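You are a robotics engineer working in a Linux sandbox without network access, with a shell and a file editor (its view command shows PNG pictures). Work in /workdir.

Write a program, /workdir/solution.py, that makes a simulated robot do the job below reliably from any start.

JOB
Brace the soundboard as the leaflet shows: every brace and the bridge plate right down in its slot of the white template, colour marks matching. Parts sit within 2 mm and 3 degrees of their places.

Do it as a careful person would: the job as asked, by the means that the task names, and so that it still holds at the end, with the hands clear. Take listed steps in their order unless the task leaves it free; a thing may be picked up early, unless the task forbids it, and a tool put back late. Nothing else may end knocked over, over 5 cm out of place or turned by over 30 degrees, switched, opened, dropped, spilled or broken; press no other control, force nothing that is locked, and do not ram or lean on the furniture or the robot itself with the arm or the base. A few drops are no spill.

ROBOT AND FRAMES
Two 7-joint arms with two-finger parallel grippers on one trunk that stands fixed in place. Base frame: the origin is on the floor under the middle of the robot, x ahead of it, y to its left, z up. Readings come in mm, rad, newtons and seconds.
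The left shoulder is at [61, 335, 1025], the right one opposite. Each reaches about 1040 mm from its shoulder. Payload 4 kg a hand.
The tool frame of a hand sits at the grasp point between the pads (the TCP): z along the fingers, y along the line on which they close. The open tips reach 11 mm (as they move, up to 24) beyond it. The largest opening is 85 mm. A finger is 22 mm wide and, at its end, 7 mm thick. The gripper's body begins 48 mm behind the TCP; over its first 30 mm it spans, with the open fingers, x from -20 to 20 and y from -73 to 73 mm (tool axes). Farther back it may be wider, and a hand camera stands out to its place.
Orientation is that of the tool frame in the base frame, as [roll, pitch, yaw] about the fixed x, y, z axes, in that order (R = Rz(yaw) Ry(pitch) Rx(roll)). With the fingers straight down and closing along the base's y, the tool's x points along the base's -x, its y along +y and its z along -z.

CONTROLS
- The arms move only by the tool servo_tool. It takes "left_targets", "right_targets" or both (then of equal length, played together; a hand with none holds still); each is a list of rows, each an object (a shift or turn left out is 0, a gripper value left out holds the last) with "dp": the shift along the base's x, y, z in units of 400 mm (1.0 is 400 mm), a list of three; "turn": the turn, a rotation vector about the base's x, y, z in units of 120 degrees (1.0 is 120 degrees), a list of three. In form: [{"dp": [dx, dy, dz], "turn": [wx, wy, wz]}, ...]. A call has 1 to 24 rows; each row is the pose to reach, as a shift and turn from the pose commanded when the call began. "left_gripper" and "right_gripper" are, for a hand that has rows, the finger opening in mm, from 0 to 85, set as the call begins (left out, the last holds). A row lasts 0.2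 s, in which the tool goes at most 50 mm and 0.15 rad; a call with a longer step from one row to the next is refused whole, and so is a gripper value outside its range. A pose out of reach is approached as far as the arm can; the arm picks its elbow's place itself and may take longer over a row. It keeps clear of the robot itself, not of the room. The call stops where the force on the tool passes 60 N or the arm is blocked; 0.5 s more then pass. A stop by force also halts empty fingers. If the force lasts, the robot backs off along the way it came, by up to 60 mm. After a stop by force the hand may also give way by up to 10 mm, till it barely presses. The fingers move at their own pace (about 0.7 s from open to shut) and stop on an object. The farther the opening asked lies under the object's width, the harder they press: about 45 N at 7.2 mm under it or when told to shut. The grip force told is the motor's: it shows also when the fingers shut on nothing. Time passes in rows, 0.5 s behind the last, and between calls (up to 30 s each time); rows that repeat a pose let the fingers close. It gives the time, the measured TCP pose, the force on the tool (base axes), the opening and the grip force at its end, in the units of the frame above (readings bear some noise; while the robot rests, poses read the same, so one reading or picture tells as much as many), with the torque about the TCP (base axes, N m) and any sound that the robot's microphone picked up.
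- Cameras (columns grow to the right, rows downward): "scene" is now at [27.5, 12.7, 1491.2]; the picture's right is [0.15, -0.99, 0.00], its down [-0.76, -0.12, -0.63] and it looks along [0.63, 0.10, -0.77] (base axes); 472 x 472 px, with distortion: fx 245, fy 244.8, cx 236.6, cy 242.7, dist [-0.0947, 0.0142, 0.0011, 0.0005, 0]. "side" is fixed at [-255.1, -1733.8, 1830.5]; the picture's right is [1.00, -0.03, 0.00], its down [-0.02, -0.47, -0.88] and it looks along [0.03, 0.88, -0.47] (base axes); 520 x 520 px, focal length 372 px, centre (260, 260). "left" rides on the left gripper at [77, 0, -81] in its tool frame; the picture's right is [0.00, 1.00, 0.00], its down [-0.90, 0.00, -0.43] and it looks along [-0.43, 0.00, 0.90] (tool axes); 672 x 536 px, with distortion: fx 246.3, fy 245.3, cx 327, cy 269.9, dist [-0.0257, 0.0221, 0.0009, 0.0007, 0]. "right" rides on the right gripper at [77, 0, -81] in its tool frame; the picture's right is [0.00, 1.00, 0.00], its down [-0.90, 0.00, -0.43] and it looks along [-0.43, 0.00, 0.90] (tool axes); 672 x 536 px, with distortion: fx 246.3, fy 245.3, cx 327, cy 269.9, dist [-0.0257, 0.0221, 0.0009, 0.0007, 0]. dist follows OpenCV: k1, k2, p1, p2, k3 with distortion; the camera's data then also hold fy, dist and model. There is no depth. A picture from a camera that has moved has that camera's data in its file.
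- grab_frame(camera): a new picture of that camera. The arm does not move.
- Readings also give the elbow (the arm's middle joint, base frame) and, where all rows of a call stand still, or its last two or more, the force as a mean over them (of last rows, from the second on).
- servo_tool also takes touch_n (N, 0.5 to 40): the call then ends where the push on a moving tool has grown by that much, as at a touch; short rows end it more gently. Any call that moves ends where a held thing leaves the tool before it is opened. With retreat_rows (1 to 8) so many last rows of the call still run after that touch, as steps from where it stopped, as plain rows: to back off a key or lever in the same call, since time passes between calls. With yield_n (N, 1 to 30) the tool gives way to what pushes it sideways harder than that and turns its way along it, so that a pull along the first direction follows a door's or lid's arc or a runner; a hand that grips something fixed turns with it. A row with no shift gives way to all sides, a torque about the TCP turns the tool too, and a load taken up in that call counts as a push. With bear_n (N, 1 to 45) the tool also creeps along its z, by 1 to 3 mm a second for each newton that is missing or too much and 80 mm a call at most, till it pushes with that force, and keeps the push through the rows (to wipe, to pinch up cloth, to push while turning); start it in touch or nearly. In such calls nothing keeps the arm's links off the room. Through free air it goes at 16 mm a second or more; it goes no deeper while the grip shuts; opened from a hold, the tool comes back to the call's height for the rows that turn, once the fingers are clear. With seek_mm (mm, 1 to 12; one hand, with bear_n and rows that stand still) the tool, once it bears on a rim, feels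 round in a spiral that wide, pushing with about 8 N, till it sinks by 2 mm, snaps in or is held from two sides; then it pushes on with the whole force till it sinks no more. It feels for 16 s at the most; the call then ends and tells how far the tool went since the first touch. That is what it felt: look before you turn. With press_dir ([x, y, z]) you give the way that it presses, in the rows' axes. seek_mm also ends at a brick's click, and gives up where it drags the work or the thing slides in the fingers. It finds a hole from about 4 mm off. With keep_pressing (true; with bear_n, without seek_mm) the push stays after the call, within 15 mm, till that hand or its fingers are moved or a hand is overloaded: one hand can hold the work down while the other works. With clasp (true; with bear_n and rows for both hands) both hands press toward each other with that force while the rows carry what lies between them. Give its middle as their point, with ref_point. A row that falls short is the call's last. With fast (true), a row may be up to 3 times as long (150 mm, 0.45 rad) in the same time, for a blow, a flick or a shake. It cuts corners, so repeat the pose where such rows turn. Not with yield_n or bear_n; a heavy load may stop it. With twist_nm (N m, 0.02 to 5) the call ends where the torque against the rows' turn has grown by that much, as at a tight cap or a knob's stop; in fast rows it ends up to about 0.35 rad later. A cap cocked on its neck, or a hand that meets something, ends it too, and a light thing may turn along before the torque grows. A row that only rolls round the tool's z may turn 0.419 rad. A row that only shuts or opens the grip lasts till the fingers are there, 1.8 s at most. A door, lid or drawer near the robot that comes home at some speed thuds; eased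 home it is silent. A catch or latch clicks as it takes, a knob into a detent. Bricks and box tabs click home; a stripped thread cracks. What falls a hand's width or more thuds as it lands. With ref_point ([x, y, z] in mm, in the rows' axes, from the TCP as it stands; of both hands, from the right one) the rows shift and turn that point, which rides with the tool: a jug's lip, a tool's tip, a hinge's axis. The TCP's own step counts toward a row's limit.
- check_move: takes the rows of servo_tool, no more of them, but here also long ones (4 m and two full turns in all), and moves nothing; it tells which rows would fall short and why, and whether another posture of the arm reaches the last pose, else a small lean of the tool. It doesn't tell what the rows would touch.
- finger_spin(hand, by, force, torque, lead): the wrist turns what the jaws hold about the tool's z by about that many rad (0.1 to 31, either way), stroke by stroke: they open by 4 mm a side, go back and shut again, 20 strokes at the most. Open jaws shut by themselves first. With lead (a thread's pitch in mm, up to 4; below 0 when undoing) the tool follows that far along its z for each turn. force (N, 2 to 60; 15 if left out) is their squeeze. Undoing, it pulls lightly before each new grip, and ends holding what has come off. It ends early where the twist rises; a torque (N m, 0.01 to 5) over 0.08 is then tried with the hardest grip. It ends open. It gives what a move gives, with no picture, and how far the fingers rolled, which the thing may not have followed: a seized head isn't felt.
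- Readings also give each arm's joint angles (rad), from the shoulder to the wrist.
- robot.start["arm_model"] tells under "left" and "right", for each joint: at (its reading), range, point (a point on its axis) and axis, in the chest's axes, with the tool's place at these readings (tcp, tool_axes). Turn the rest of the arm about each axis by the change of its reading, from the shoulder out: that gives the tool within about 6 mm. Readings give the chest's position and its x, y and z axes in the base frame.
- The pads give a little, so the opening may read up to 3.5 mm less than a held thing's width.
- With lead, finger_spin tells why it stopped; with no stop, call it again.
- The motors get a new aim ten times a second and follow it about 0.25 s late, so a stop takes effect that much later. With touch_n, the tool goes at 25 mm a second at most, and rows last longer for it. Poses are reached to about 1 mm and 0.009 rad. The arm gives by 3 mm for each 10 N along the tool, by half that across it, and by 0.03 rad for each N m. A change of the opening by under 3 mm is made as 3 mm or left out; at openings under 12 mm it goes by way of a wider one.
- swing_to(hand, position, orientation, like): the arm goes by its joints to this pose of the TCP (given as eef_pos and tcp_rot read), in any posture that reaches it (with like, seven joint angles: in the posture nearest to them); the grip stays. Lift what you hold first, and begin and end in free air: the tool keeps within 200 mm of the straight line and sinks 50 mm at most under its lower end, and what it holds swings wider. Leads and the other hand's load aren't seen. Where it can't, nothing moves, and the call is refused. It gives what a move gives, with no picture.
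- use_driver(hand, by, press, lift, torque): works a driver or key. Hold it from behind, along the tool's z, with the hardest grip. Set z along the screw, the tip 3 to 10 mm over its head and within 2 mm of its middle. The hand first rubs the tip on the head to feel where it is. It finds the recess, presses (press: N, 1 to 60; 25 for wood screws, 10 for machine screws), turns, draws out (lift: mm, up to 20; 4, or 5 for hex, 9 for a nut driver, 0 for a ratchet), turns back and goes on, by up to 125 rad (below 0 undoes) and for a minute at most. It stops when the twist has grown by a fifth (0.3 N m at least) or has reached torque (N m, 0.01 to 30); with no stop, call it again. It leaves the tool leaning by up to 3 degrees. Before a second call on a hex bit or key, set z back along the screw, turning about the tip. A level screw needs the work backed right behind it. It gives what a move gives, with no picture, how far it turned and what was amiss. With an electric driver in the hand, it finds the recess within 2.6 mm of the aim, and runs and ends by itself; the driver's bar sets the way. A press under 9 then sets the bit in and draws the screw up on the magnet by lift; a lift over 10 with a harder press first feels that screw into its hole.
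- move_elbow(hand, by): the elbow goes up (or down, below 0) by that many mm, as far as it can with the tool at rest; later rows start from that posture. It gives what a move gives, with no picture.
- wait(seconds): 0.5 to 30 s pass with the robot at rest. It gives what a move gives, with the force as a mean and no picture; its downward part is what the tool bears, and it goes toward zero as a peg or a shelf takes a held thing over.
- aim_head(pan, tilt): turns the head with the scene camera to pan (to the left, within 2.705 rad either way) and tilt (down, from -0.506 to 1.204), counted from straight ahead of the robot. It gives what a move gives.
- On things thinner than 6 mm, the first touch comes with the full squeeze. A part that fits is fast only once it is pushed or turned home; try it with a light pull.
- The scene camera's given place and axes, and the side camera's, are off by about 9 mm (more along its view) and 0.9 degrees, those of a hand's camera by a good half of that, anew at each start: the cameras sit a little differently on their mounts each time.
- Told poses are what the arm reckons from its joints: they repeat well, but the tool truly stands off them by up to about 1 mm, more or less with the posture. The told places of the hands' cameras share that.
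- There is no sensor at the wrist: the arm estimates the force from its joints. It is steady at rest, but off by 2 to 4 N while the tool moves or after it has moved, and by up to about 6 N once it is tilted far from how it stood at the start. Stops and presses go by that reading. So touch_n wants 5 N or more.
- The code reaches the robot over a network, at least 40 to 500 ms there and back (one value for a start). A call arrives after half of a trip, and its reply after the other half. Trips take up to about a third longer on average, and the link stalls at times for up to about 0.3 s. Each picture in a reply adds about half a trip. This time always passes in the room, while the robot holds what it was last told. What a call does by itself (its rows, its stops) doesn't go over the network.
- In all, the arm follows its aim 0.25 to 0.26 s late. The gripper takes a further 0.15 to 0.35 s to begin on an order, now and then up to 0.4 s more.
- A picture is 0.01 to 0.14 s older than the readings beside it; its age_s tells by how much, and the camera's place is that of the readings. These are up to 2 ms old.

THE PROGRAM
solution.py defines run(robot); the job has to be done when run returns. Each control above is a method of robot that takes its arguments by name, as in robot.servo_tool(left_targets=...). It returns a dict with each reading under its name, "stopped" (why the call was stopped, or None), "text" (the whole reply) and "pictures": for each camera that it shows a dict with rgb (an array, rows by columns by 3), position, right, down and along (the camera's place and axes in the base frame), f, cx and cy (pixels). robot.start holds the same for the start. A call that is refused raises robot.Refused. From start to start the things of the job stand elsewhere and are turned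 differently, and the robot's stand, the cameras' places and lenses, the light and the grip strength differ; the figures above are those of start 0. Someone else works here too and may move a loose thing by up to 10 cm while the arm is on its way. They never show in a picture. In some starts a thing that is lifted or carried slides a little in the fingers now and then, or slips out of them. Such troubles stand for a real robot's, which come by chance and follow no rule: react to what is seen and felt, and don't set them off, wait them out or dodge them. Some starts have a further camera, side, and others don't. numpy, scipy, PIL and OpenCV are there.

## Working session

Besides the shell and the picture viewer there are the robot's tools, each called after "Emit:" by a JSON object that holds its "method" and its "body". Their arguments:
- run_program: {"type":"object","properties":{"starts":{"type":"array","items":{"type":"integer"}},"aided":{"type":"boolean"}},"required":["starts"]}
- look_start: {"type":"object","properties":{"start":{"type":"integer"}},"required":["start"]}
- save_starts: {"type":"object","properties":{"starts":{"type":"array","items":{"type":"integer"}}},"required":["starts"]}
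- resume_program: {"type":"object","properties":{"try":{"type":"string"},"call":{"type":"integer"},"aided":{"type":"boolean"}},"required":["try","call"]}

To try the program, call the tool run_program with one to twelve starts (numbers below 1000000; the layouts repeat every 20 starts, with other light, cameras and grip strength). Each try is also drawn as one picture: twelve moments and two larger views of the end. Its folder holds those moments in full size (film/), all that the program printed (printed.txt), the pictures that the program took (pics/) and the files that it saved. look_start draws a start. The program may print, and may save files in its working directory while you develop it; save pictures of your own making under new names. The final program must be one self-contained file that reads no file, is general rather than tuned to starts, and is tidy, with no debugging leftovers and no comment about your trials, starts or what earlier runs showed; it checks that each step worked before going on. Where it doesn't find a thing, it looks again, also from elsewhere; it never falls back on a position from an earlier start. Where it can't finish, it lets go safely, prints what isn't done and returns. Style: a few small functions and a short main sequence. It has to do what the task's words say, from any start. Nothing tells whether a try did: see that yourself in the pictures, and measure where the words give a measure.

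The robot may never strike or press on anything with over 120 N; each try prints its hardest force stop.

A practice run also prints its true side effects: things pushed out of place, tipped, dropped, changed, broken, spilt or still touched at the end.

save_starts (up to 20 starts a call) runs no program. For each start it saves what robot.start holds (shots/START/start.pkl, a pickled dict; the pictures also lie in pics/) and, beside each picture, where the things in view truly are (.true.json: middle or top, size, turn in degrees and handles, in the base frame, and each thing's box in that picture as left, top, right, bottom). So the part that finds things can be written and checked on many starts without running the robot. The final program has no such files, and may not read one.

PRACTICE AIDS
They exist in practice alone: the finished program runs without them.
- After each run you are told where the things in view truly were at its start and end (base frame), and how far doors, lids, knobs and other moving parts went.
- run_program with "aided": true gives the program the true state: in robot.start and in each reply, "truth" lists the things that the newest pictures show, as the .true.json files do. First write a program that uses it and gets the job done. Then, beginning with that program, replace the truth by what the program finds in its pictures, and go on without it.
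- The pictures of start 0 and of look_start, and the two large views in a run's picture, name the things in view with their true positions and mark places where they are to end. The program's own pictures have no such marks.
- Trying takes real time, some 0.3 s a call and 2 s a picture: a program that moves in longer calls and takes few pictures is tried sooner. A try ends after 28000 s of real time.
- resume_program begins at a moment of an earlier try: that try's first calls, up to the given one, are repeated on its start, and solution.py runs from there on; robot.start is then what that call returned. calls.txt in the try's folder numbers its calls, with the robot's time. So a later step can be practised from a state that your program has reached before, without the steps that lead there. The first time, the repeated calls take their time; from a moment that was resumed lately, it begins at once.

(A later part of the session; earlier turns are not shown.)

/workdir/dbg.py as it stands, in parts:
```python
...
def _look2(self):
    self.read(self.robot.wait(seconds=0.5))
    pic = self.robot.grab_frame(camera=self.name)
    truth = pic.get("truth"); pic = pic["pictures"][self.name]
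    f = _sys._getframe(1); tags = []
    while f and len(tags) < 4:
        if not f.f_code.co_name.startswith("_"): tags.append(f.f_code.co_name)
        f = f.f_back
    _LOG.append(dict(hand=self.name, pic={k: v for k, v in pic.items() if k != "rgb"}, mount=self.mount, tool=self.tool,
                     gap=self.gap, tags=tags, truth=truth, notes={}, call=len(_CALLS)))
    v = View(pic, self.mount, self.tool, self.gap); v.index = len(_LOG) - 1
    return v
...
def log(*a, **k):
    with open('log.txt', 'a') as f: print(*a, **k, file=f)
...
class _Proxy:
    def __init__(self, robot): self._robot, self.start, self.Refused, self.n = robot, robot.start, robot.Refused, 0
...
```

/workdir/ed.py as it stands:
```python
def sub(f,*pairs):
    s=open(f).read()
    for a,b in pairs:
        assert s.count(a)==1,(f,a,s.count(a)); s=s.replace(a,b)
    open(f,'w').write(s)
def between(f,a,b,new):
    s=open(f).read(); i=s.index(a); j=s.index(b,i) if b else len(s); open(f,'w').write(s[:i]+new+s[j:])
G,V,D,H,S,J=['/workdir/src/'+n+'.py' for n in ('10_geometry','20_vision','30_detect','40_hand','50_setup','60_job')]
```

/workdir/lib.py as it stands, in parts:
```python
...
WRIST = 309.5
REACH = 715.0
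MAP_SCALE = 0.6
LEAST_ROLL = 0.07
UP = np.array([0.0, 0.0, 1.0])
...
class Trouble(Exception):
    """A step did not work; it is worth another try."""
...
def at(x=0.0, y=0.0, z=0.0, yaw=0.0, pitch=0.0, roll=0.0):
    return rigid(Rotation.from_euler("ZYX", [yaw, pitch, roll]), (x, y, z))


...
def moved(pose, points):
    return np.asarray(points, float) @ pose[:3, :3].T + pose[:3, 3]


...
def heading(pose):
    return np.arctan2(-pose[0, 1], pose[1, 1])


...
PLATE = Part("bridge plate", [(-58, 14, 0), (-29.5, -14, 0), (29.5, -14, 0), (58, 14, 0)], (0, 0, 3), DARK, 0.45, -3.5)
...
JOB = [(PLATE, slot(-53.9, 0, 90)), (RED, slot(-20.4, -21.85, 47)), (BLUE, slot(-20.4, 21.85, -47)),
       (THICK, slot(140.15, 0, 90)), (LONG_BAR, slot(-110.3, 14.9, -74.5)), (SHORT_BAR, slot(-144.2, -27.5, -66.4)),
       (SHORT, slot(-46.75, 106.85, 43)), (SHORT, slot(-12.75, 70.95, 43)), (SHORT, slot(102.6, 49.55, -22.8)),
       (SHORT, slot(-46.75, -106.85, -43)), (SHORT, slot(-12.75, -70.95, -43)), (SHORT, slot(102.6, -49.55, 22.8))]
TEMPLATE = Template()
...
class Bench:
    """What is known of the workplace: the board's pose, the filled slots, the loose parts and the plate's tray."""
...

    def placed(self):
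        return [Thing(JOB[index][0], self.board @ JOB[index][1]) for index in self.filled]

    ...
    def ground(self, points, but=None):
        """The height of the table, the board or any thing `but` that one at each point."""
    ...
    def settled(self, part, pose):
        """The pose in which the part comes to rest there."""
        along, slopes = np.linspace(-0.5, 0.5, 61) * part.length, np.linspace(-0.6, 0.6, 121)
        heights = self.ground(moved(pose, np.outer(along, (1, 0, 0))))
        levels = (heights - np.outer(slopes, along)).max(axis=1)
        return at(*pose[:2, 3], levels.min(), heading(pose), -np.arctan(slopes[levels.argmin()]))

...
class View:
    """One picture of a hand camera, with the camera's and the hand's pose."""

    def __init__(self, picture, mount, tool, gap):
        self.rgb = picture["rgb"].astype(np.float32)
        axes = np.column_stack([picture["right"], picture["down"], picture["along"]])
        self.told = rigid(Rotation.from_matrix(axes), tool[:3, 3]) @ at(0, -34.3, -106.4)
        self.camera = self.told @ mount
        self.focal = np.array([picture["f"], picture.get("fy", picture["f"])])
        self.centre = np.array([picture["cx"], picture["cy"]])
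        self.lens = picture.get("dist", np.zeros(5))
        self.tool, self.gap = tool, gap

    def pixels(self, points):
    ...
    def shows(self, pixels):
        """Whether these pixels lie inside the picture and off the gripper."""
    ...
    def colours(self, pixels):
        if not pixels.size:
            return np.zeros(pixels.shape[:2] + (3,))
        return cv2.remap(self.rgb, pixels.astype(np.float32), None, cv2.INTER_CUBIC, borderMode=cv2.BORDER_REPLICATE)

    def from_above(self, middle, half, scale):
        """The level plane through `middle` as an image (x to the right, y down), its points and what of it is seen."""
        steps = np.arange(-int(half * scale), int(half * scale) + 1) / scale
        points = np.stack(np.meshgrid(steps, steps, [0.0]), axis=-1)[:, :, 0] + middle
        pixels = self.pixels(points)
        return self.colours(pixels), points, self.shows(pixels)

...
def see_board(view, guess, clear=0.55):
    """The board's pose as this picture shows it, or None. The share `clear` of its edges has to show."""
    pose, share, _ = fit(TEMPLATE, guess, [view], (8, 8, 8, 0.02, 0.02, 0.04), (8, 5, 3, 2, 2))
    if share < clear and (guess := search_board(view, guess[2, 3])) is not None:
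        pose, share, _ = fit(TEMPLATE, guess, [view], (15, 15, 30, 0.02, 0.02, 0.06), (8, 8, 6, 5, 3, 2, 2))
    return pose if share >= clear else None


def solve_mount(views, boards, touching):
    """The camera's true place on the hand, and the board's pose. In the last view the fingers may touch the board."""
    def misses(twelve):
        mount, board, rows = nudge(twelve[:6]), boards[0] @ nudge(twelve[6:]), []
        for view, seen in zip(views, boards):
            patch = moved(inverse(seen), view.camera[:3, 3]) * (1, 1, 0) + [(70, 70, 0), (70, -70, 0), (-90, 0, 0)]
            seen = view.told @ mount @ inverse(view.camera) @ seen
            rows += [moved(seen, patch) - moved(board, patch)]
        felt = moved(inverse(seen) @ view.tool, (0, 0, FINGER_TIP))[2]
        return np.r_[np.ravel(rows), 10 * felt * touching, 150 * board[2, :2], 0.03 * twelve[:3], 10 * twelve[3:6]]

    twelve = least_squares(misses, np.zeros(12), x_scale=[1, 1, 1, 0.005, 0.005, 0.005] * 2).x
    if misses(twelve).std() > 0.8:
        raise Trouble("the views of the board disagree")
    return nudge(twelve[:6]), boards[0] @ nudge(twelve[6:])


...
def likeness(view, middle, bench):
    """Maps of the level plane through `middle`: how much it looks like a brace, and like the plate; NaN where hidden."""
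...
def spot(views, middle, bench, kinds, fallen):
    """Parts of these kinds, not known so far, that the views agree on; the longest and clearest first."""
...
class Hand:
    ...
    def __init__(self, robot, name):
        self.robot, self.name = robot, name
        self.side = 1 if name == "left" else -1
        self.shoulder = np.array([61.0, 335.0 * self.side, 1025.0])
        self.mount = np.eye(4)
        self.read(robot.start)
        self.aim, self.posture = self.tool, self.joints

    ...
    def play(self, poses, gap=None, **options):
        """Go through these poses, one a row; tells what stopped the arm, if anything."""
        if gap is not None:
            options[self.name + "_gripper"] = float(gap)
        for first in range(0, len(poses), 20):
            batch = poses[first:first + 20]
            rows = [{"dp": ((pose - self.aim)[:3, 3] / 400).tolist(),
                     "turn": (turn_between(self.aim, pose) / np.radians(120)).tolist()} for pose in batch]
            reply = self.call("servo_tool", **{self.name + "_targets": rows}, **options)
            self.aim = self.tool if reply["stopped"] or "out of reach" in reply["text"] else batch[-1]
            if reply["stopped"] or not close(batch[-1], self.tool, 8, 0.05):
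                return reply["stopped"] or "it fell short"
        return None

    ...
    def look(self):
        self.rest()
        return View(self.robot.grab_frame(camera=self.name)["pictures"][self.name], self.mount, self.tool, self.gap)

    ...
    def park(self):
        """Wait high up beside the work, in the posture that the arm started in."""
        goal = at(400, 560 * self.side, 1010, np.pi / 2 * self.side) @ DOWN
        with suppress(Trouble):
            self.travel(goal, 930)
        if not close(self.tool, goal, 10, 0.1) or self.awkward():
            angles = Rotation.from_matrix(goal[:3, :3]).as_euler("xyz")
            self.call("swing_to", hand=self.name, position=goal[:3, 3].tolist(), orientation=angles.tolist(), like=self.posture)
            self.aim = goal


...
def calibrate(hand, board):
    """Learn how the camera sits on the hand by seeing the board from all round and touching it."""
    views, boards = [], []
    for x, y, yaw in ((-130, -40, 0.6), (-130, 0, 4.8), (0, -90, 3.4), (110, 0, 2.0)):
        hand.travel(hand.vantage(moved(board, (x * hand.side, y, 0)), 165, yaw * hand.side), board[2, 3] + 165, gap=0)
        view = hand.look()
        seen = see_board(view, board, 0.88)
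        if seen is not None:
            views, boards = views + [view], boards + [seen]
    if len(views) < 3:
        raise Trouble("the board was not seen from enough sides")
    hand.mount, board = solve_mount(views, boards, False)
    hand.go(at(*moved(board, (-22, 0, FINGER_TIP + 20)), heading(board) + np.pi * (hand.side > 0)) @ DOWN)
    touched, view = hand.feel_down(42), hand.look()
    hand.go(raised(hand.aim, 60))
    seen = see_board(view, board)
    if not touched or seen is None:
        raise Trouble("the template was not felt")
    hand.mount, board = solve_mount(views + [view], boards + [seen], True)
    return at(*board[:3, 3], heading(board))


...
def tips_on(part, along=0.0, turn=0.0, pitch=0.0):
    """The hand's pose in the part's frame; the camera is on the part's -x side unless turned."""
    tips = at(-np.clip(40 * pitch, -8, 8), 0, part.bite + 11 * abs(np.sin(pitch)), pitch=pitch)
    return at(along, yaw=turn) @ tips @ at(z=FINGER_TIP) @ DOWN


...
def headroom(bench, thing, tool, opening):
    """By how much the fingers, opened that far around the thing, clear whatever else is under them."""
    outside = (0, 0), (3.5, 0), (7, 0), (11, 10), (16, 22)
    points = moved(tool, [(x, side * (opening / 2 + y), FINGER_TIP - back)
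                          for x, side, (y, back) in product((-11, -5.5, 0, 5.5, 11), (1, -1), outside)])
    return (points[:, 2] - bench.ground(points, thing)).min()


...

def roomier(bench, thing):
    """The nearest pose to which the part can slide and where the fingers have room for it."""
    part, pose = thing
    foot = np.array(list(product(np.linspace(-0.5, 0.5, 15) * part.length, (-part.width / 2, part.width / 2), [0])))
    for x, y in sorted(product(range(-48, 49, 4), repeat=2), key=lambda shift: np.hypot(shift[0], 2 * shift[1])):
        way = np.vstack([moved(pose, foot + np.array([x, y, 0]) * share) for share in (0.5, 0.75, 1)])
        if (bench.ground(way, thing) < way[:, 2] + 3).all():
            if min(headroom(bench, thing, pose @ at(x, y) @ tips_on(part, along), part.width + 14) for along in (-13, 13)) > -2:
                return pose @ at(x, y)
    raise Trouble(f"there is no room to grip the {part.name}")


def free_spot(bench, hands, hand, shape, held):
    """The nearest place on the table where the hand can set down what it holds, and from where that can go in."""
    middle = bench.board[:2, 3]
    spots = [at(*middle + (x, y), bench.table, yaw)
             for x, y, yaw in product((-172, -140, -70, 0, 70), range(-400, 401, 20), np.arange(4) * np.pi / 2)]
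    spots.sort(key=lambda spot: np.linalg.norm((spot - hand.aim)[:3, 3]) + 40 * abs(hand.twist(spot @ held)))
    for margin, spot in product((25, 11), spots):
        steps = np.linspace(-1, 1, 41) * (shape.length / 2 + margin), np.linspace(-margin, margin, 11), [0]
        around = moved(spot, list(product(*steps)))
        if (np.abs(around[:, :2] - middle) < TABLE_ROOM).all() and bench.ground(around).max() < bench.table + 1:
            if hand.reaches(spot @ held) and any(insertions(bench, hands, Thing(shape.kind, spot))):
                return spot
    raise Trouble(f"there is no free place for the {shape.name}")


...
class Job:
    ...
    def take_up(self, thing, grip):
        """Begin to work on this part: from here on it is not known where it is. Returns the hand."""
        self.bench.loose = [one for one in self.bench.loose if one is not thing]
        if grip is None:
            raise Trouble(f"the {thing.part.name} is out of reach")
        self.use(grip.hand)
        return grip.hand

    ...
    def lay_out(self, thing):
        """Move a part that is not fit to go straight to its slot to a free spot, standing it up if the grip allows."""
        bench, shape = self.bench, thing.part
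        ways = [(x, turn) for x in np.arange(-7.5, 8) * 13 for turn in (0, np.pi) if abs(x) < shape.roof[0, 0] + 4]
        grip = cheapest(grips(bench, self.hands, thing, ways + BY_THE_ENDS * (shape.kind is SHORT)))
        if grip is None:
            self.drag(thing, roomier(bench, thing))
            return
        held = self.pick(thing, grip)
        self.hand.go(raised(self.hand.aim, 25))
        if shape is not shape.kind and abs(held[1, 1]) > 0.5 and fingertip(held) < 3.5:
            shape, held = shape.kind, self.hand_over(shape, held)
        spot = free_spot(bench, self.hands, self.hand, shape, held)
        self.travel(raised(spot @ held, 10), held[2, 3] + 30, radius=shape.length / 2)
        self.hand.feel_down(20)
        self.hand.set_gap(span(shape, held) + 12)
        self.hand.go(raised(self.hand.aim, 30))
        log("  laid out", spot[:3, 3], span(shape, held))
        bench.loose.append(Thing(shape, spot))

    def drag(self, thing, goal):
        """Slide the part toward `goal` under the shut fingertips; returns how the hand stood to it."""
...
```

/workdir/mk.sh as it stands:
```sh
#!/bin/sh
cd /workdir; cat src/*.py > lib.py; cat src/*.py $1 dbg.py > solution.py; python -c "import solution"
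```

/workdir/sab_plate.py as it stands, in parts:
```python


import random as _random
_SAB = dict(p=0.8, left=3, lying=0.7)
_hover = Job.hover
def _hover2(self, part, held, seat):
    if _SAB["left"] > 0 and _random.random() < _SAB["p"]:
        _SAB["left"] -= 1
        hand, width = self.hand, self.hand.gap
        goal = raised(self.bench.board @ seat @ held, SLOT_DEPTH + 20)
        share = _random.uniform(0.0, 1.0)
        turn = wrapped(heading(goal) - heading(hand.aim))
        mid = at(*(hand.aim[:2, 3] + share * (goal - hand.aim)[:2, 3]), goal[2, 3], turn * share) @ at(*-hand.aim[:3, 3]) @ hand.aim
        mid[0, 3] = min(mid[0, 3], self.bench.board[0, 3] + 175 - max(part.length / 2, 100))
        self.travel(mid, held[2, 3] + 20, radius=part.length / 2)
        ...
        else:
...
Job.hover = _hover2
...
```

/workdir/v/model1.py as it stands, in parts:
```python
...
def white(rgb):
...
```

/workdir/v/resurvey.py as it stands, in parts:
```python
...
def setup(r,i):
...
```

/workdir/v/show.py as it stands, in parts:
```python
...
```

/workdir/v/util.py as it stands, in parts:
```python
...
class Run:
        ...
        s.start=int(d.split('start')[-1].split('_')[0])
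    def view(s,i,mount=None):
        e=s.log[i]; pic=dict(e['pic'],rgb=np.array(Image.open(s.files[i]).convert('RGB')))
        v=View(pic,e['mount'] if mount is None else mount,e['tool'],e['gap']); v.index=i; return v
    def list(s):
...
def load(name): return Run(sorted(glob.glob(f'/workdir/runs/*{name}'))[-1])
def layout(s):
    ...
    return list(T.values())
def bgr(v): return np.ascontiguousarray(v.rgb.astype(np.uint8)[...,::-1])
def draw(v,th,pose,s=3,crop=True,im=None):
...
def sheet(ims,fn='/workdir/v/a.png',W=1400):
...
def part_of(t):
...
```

View /workdir/v/a.png

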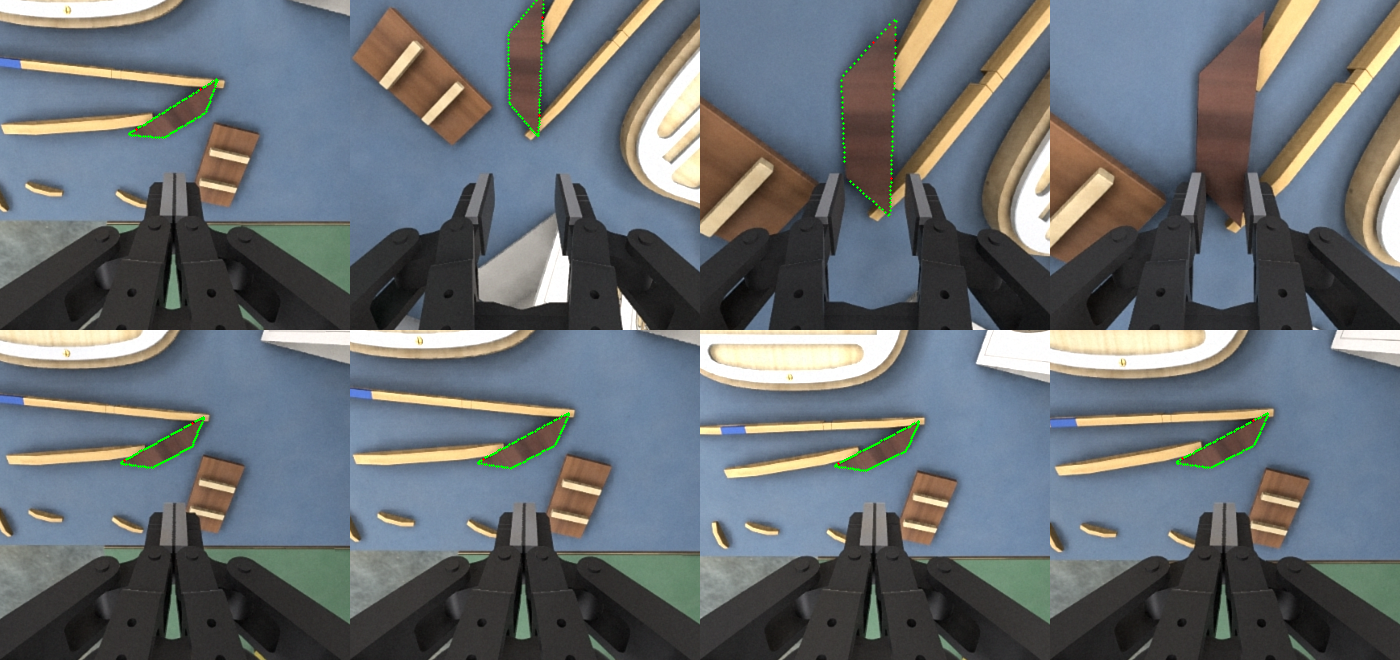

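```bash
cd /workdir; python - <<'E'
from ed import *
between(J,"def roomier(","def free_spot(",'''def roomier(bench, part, pose):
    """The nearest pose to which the part can slide and where the fingers have room for it."""
    foot = list(product(np.linspace(-0.5, 0.5, 15) * part.length, np.linspace(-0.5, 0.5, 3) * part.width, [0]))
    for x, y in sorted(product(range(-48, 49, 4), repeat=2), key=lambda shift: np.hypot(shift[0], 2 * shift[1])):
        goal = bench.settled(part, at(*pose[:3, 3], heading(pose)) @ at(x, y))
        way = [moved(pose, foot) + (goal - pose)[:3, 3] * (share, share, 0) for share in (0.5, 0.75, 1)]
        way = np.vstack(way + [moved(goal, foot)])
        if np.hypot(x, y) > 6 and (bench.ground(way) < way[:, 2] + 3).all():
            room = min(headroom(bench, None, goal @ tips_on(part, along), part.width + 14) for along in (-13, 13))
            if room > max(part.bite + 2.5 - part.height, -2 + min(part.bite, 0) * 2):
                return goal
    raise Trouble(f"there is no room to grip the {part.name}")


''')
sub(J,("if room > max(part.bite + 2.5 - part.height, -2 + min(part.bite, 0) * 2):","if room > (part.bite - 1 if part is PLATE else -2):"),
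("""            self.drag(thing, roomier(bench, thing))
""","""            bench.forget(thing)
            self.drag(thing, roomier(bench, *thing))
"""),
("        self.bench.loose = [one for one in self.bench.loose if one is not thing]\n","        self.bench.forget(thing)\n"))
sub(G,("""    def placed(self):""","""    def forget(self, thing):
        self.loose = [one for one in self.loose if one is not thing]

    def placed(self):"""),("REACH = 715.0\n","REACH = 715.0\nPARK_JOINTS = [-0.14, 0.31, 0.61, 1.66, -0.19, 1.24, 2.37]\n"))
sub(H,("self.aim, self.posture = self.tool, self.joints","self.aim = self.tool"),("like=self.posture","like=PARK_JOINTS"),
("in the posture that the arm started in","with the elbow up"))
E
sed -i 's/p=0.8, left=3/p=1.0, left=2/' sab_plate.py; ./mk.sh sab_plate.py; cd v; python - <<'E'
from resurvey import *
import time
r=load('027_start138')
for i in (25,34,40):
    views,mid,bench,kinds=setup(r,i); t=r.log[i]['notes']['things'][0]; t0=time.time()
    print(six(t[2]), t[2][2,:2]); g=roomier(bench,PLATE,t[2]); print(six(g),time.time()-t0)
r=load('027_start130'); V=[r.view(k) for k in (-3,-2,-1)]; b=r.log[-1]['notes']['board']
P=b@JOB[0][1]; ims=[]
for v in V:
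    m=likeness(v,moved(P,(0,0,3)),Bench(b))[1].filled(.3)
    ims+=[v.from_above(moved(P,(0,0,3)),100,1.2)[0][...,::-1],cv2.resize(m[180:301,180:301]*255,(241,241),interpolation=0)]
    print(v.colours(v.pixels(moved(P,[(x,0,3) for x in (-30,-15,0,15,30)]))[None])[0].round().tolist())
sheet(ims,W=1450)
E
```

```text
[ 650.52 -310.01  744.41  300.42   63.08  574.29] [0.02 0.3 ]
[ 624.78 -350.92  739.24    0.      0.    582.67] 0.2657432556152344
[ 648.54 -311.39  743.32  305.35   83.56  501.24] [-0.    0.31]
[ 628.64 -349.81  739.24    0.      0.    504.68] 0.273327112197876
[ 646.86 -293.79  742.97  304.03   76.68  495.78] [0.   0.31]
[ 627.42 -349.98  739.24    0.      0.    499.98] 0.4050307273864746
[[98.0, 81.0, 79.0], [107.0, 89.0, 85.0], [79.0, 67.0, 66.0], [88.0, 74.0, 71.0], [98.0, 78.0, 74.0]]
[[105.0, 85.0, 82.0], [108.0, 88.0, 85.0], [84.0, 71.0, 72.0], [98.0, 80.0, 77.0], [114.0, 92.0, 88.0]]
[[92.0, 75.0, 70.0], [93.0, 75.0, 70.0], [75.0, 64.0, 64.0], [88.0, 72.0, 71.0], [110.0, 90.0, 85.0]]
```

View /workdir/v/a.png

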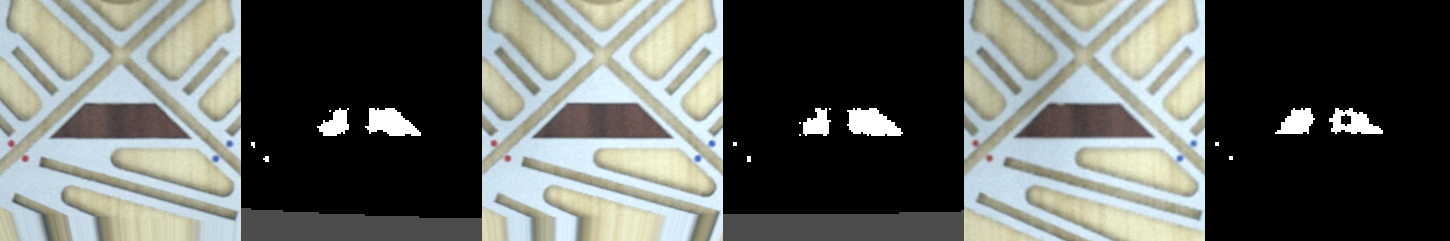

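```bash
cd /workdir/v; cat > col.py <<'E'
from show import *
WP=[(-25,0,0),(-30,5,0),(-30,-5,0),(-80,-30,0),(-85,-40,0),(-72,20,0),(-72,40,0),(132,30,0),(132,-30,0)]
def med(v,pose,pts):
    q=v.pixels(moved(pose,pts)); ok=v.shows(q)
    return np.median(v.colours(q[ok][None])[0],axis=0) if ok.any() else np.full(3,np.nan)
def rat(c): return '%3.0f %.2f %.2f'%(c[1],c[0]/c[1],c[0]/c[2])
if __name__=='__main__':
  for d in sorted(glob.glob('/workdir/runs/02[5-7]*')):
    r=Run(d); S=[i for i,e in enumerate(r.log) if 'things' in e['notes']]
    i=S[0]; n=r.log[i]['notes']; b=n['board']; 
    pl=[t for t in n['things'] if t[0]=='bridge plate']
    if not pl: continue
    V=[r.view(k) for k in (i-2,i-1,i)]; P=pl[0][2]
    W=[med(r.view(k),b,WP) for k in (1,2,3,4)]; w=np.nanmedian(W,axis=0)
    plate=np.nanmedian([med(v,P,[(x,y,3) for x in range(-30,31,5) for y in(-5,0,5)]) for v in V],axis=0)
    tray=np.nanmedian([med(v,P,[(x,y,-6) for x in (-45,-40,-5,0,5,40,45) for y in(-22,22)]) for v in V],axis=0)
    th=[t for t in n['things'] if t[0].startswith('thick')]
    wood=np.nanmedian([med(v,th[0][2],[(x,0,16) for x in range(-40,41,5)]) for v in V],axis=0) if th else np.ones(3)
    k=w.mean()/w
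    print(d[-12:],'W',rat(w),'sd %.3f'%np.nanstd([c[0]/c[2] for c in W]),'| plate',rat(plate),rat(plate*k)[4:],'| tray',rat(tray),rat(tray*k)[4:],'| wood',rat(wood),rat(wood*k)[4:])
E
python col.py
```

```text
025_start100 W 228 1.02 1.04 sd 0.004 | plate  73 1.48 1.74 1.46 1.66 | tray  91 1.46 2.09 1.43 2.00 | wood 203 1.18 1.77 1.16 1.69
025_start103 W 225 1.00 1.00 sd 0.002 | plate  64 1.43 1.68 1.44 1.68 | tray  82 1.42 2.06 1.43 2.06 | wood 193 1.20 1.82 1.20 1.82
025_start105 W 208 1.04 1.04 sd 0.003 | plate  61 1.47 1.71 1.42 1.63 | tray  77 1.47 2.07 1.42 1.98 | wood 170 1.26 1.91 1.22 1.83
025_start108 W 218 1.00 1.02 sd 0.170 | plate  65 1.40 1.62 1.41 1.59 | tray  82 1.40 1.97 1.41 1.94 | wood 186 1.19 1.76 1.20 1.73
025_start109 W 214 0.97 0.97 sd 0.162 | plate  71 1.37 1.57 1.42 1.62 | tray  90 1.37 1.88 1.41 1.95 | wood 197 1.16 1.71 1.20 1.77
025_start111 W 172 1.02 1.04 sd 0.053 | plate  46 1.48 1.80 1.45 1.73 | tray  59 1.49 2.28 1.47 2.19 | wood 149 1.24 1.96 1.22 1.88
025_start114 W 184 0.96 0.98 sd 0.004 | plate  52 1.39 1.64 1.45 1.67 | tray  67 1.37 2.01 1.43 2.04 | wood 154 1.18 1.82 1.23 1.85
025_start116 W 220 0.97 0.97 sd 0.002 | plate  66 1.39 1.62 1.43 1.68 | tray  85 1.38 1.94 1.42 2.01 | wood 192 1.17 1.72 1.20 1.78
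025_start117 W 214 0.93 0.91 sd 0.120 | plate  65 1.32 1.49 1.42 1.65 | tray  80 1.32 1.81 1.42 2.00 | wood 189 1.13 1.64 1.22 1.81
025_start119 W 218 1.03 0.98 sd 0.162 | plate  76 1.45 1.58 1.41 1.61 | tray  98 1.45 1.93 1.41 1.96 | wood 226 1.12 1.51 1.08 1.53
026_start122 W 175 0.96 0.93 sd 0.003 | plate  58 1.34 1.51 1.39 1.62 | tray  72 1.35 1.81 1.41 1.95 | wood 166 1.17 1.73 1.22 1.87
026_start124 W 254 1.00 1.00 sd 0.040 | plate  95 1.29 1.37 1.29 1.38 | tray 117 1.29 1.65 1.29 1.65 | wood 238 1.07 1.43 1.07 1.43
026_start126 W 201 0.92 0.87 sd 0.003 | plate  65 1.30 1.39 1.41 1.60 | tray  82 1.30 1.69 1.41 1.94 | wood 184 1.12 1.56 1.22 1.80
026_start129 W 176 0.98 0.95 sd 0.009 | plate  50 1.40 1.59 1.43 1.67 | tray  62 1.41 1.98 1.44 2.08 | wood 148 1.20 1.80 1.23 1.89
026_start133 W 199 0.96 0.92 sd 0.005 | plate  63 1.36 1.48 1.42 1.60 | tray  79 1.35 1.81 1.41 1.96 | wood 184 1.16 1.69 1.21 1.82
026_start138 W 236 1.00 1.00 sd 0.008 | plate  78 1.42 1.62 1.41 1.63 | tray  97 1.42 1.93 1.41 1.93 | wood 219 1.16 1.69 1.16 1.69
027_start121 W 211 0.94 0.93 sd 0.002 | plate  65 1.30 1.47 1.38 1.57 | tray  82 1.33 1.84 1.41 1.97 | wood 182 1.15 1.69 1.22 1.81
027_start123 W 194 1.02 0.99 sd 0.109 | plate  67 1.39 1.56 1.36 1.58 | tray  85 1.38 1.86 1.34 1.88 | wood 202 1.17 1.66 1.15 1.68
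027_start125 W 190 0.95 0.93 sd 0.008 | plate  62 1.37 1.55 1.45 1.67 | tray  79 1.36 1.89 1.44 2.04 | wood 181 1.16 1.73 1.23 1.87
027_start127 W 207 0.94 0.94 sd 0.130 | plate  57 1.35 1.59 1.43 1.69 | tray  73 1.33 1.90 1.41 2.02 | wood 178 1.13 1.68 1.20 1.79
027_start130 W 208 0.91 0.85 sd 0.007 | plate  59 1.30 1.39 1.43 1.63 | tray  77 1.28 1.70 1.42 1.99 | wood 179 1.11 1.55 1.23 1.82
027_start133 W 209 0.96 0.92 sd 0.002 | plate  60 1.37 1.49 1.42 1.61 | tray  75 1.32 1.74 1.37 1.88 | wood 168 1.17 1.71 1.22 1.85
027_start134 W 188 0.98 0.99 sd 0.003 | plate  66 1.40 1.68 1.43 1.70 | tray  82 1.40 2.01 1.44 2.03 | wood 181 1.19 1.78 1.22 1.79
027_start138 W 235 1.00 1.00 sd 0.013 | plate  79 1.40 1.60 1.39 1.61 | tray  97 1.42 1.93 1.41 1.94 | wood 218 1.17 1.68 1.17 1.69
```

```bash
cd /workdir; python - <<'E'
from ed import *
sub(V,("""    def __init__(self, picture, mount, tool, gap):
        self.rgb = picture["rgb"].astype(np.float32)""","""    def __init__(self, picture, gains, mount, tool, gap):
        self.rgb = np.float32(picture["rgb"] * gains)"""),
("def solve_mount(",'''def white_balance(view, board):
    """The gains for red, green and blue under which the template shows in a neutral white."""
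    points, _, outward, _ = TEMPLATE.samples.transpose(1, 0, 2)
    pixels = view.pixels(moved(board, points - 3 * outward))
    return 210 / np.median(view.colours(pixels[None, view.shows(pixels)])[0], axis=0)


def solve_mount('''))
sub(H,("        self.mount = np.eye(4)\n","        self.mount, self.gains = np.eye(4), np.ones(3)\n"),
("""        return View(self.robot.grab_frame(camera=self.name)["pictures"][self.name], self.mount, self.tool, self.gap)""",
"""        picture = self.robot.grab_frame(camera=self.name)["pictures"][self.name]
        return View(picture, self.gains, self.mount, self.tool, self.gap)"""))
sub(S,("    hand.mount, board = solve_mount(views, boards, False)\n","    hand.gains = hand.gains * white_balance(views[0], boards[0])\n    hand.mount, board = solve_mount(views, boards, False)\n"))
sub('dbg.py',("View(pic, self.mount,","View(pic, self.gains, self.mount,"),("mount=self.mount,","mount=self.mount, gains=self.gains,"))
sub('v/util.py',("""    def view(s,i,mount=None):
""","""    def gains(s,hand):
        if not hasattr(s,'G'): s.G={}
        if hand not in s.G:
            s.G[hand]=np.ones(3)
            if not os.environ.get('NOWB'):
                i=[k for k,e in enumerate(s.log) if e['hand']==hand and e['tags'][0]=='calibrate'][0]
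                b=[e['notes']['board'] for e in s.log if 'things' in e['notes']][0]; v=s.view(i)
                s.G[hand]=white_balance(v,see_board(v,b))
        return s.G[hand]
    def view(s,i,mount=None):
"""),("v=View(pic,e['mount']","v=View(pic,e['gains'] if 'gains' in e else s.gains(e['hand']),e['mount']"),("v.rgb.astype(np.uint8)","v.rgb.clip(0,255).astype(np.uint8)"))
E
./mk.sh sab_plate.py; cd v; cat > reg.py <<'E'
from resurvey import *
from multiprocessing import Pool
def one(d):
    r=Run(d); S=[i for i,e in enumerate(r.log) if 'things' in e['notes'] and 'get_ready' in e['tags']]
    T=[(part_of(t),np.array(t['centre'])) for t in layout(r.start) if part_of(t)]; found=[]; bench=None
    for i in S:
        views,mid,b,kinds=setup(r,i); found+=spot(views,mid,b,kinds,False)
    near=lambda t,p,c: t.part is p and np.linalg.norm(t.pose[:2,3]-c[:2])<4
    miss=[(p.name[:7],c.round().tolist()) for p,c in T if not any(near(t,p,c) for t in found)]
    false=[(t.part.name[:7],t.pose[:3,3].round().tolist()) for t in found if not any(near(t,p,c) for p,c in T)]
    return d[-12:],len(S),len(T),len(found),miss,false,r.gains('right').round(2)
if __name__=='__main__':
    cv2.setNumThreads(1)
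    for x in Pool(2).map(one,sorted(glob.glob('/workdir/runs/'+sys.argv[1]))): print(*x)
E
OMP_NUM_THREADS=1 python reg.py '02[5-7]*'
```

```text
025_start100 2 12 12 [] [] [0.89 0.9  0.92]
025_start103 2 12 12 [] [] [0.96 0.95 0.96]
025_start105 2 12 12 [] [] [0.91 0.94 0.95]
025_start108 2 12 12 [] [] [0.93 0.93 0.92]
025_start109 2 12 12 [('long to', [691.0, 292.0, 747.0])] [('short b', [697.0, 351.0, 740.0])] [1.   0.96 0.97]
025_start111 2 12 12 [] [] [1.07 1.09 1.12]
025_start114 2 12 12 [] [] [1.06 1.02 1.05]
025_start116 2 12 12 [] [] [0.97 0.94 0.94]
025_start117 2 12 12 [] [] [1.01 0.94 0.92]
025_start119 2 12 12 [] [] [0.95 0.96 0.92]
026_start122 2 12 12 [] [] [1.25 1.19 1.16]
026_start124 2 12 12 [] [] [0.84 0.82 0.82]
026_start126 2 12 12 [] [] [1.13 1.05 0.99]
026_start129 2 12 12 [] [] [1.24 1.21 1.19]
026_start133 2 12 12 [] [] [1.16 1.1  1.06]
026_start138 2 12 12 [] [] [0.82 0.83 0.82]
027_start121 1 12 6 [('red cro', [487.0, 330.0, 747.0]), ('long to', [405.0, 384.0, 747.0]), ('short t', [356.0, 471.0, 747.0]), ('short b', [588.0, 389.0, 745.0]), ('short b', [541.0, 439.0, 745.0]), ('short b', [475.0, 445.0, 745.0])] [] [1.12 1.05 1.04]
027_start123 2 12 12 [] [] [0.98 0.95 0.91]
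027_start125 2 12 12 [] [] [1.21 1.15 1.13]
027_start127 2 12 12 [] [] [1.07 1.01 1.  ]
027_start130 2 12 12 [] [] [1.08 0.99 0.93]
027_start133 2 12 12 [] [] [1.16 1.1  1.06]
027_start134 2 12 12 [] [] [1.01 0.99 1.  ]
027_start138 2 12 12 [] [] [0.82 0.83 0.82]
```

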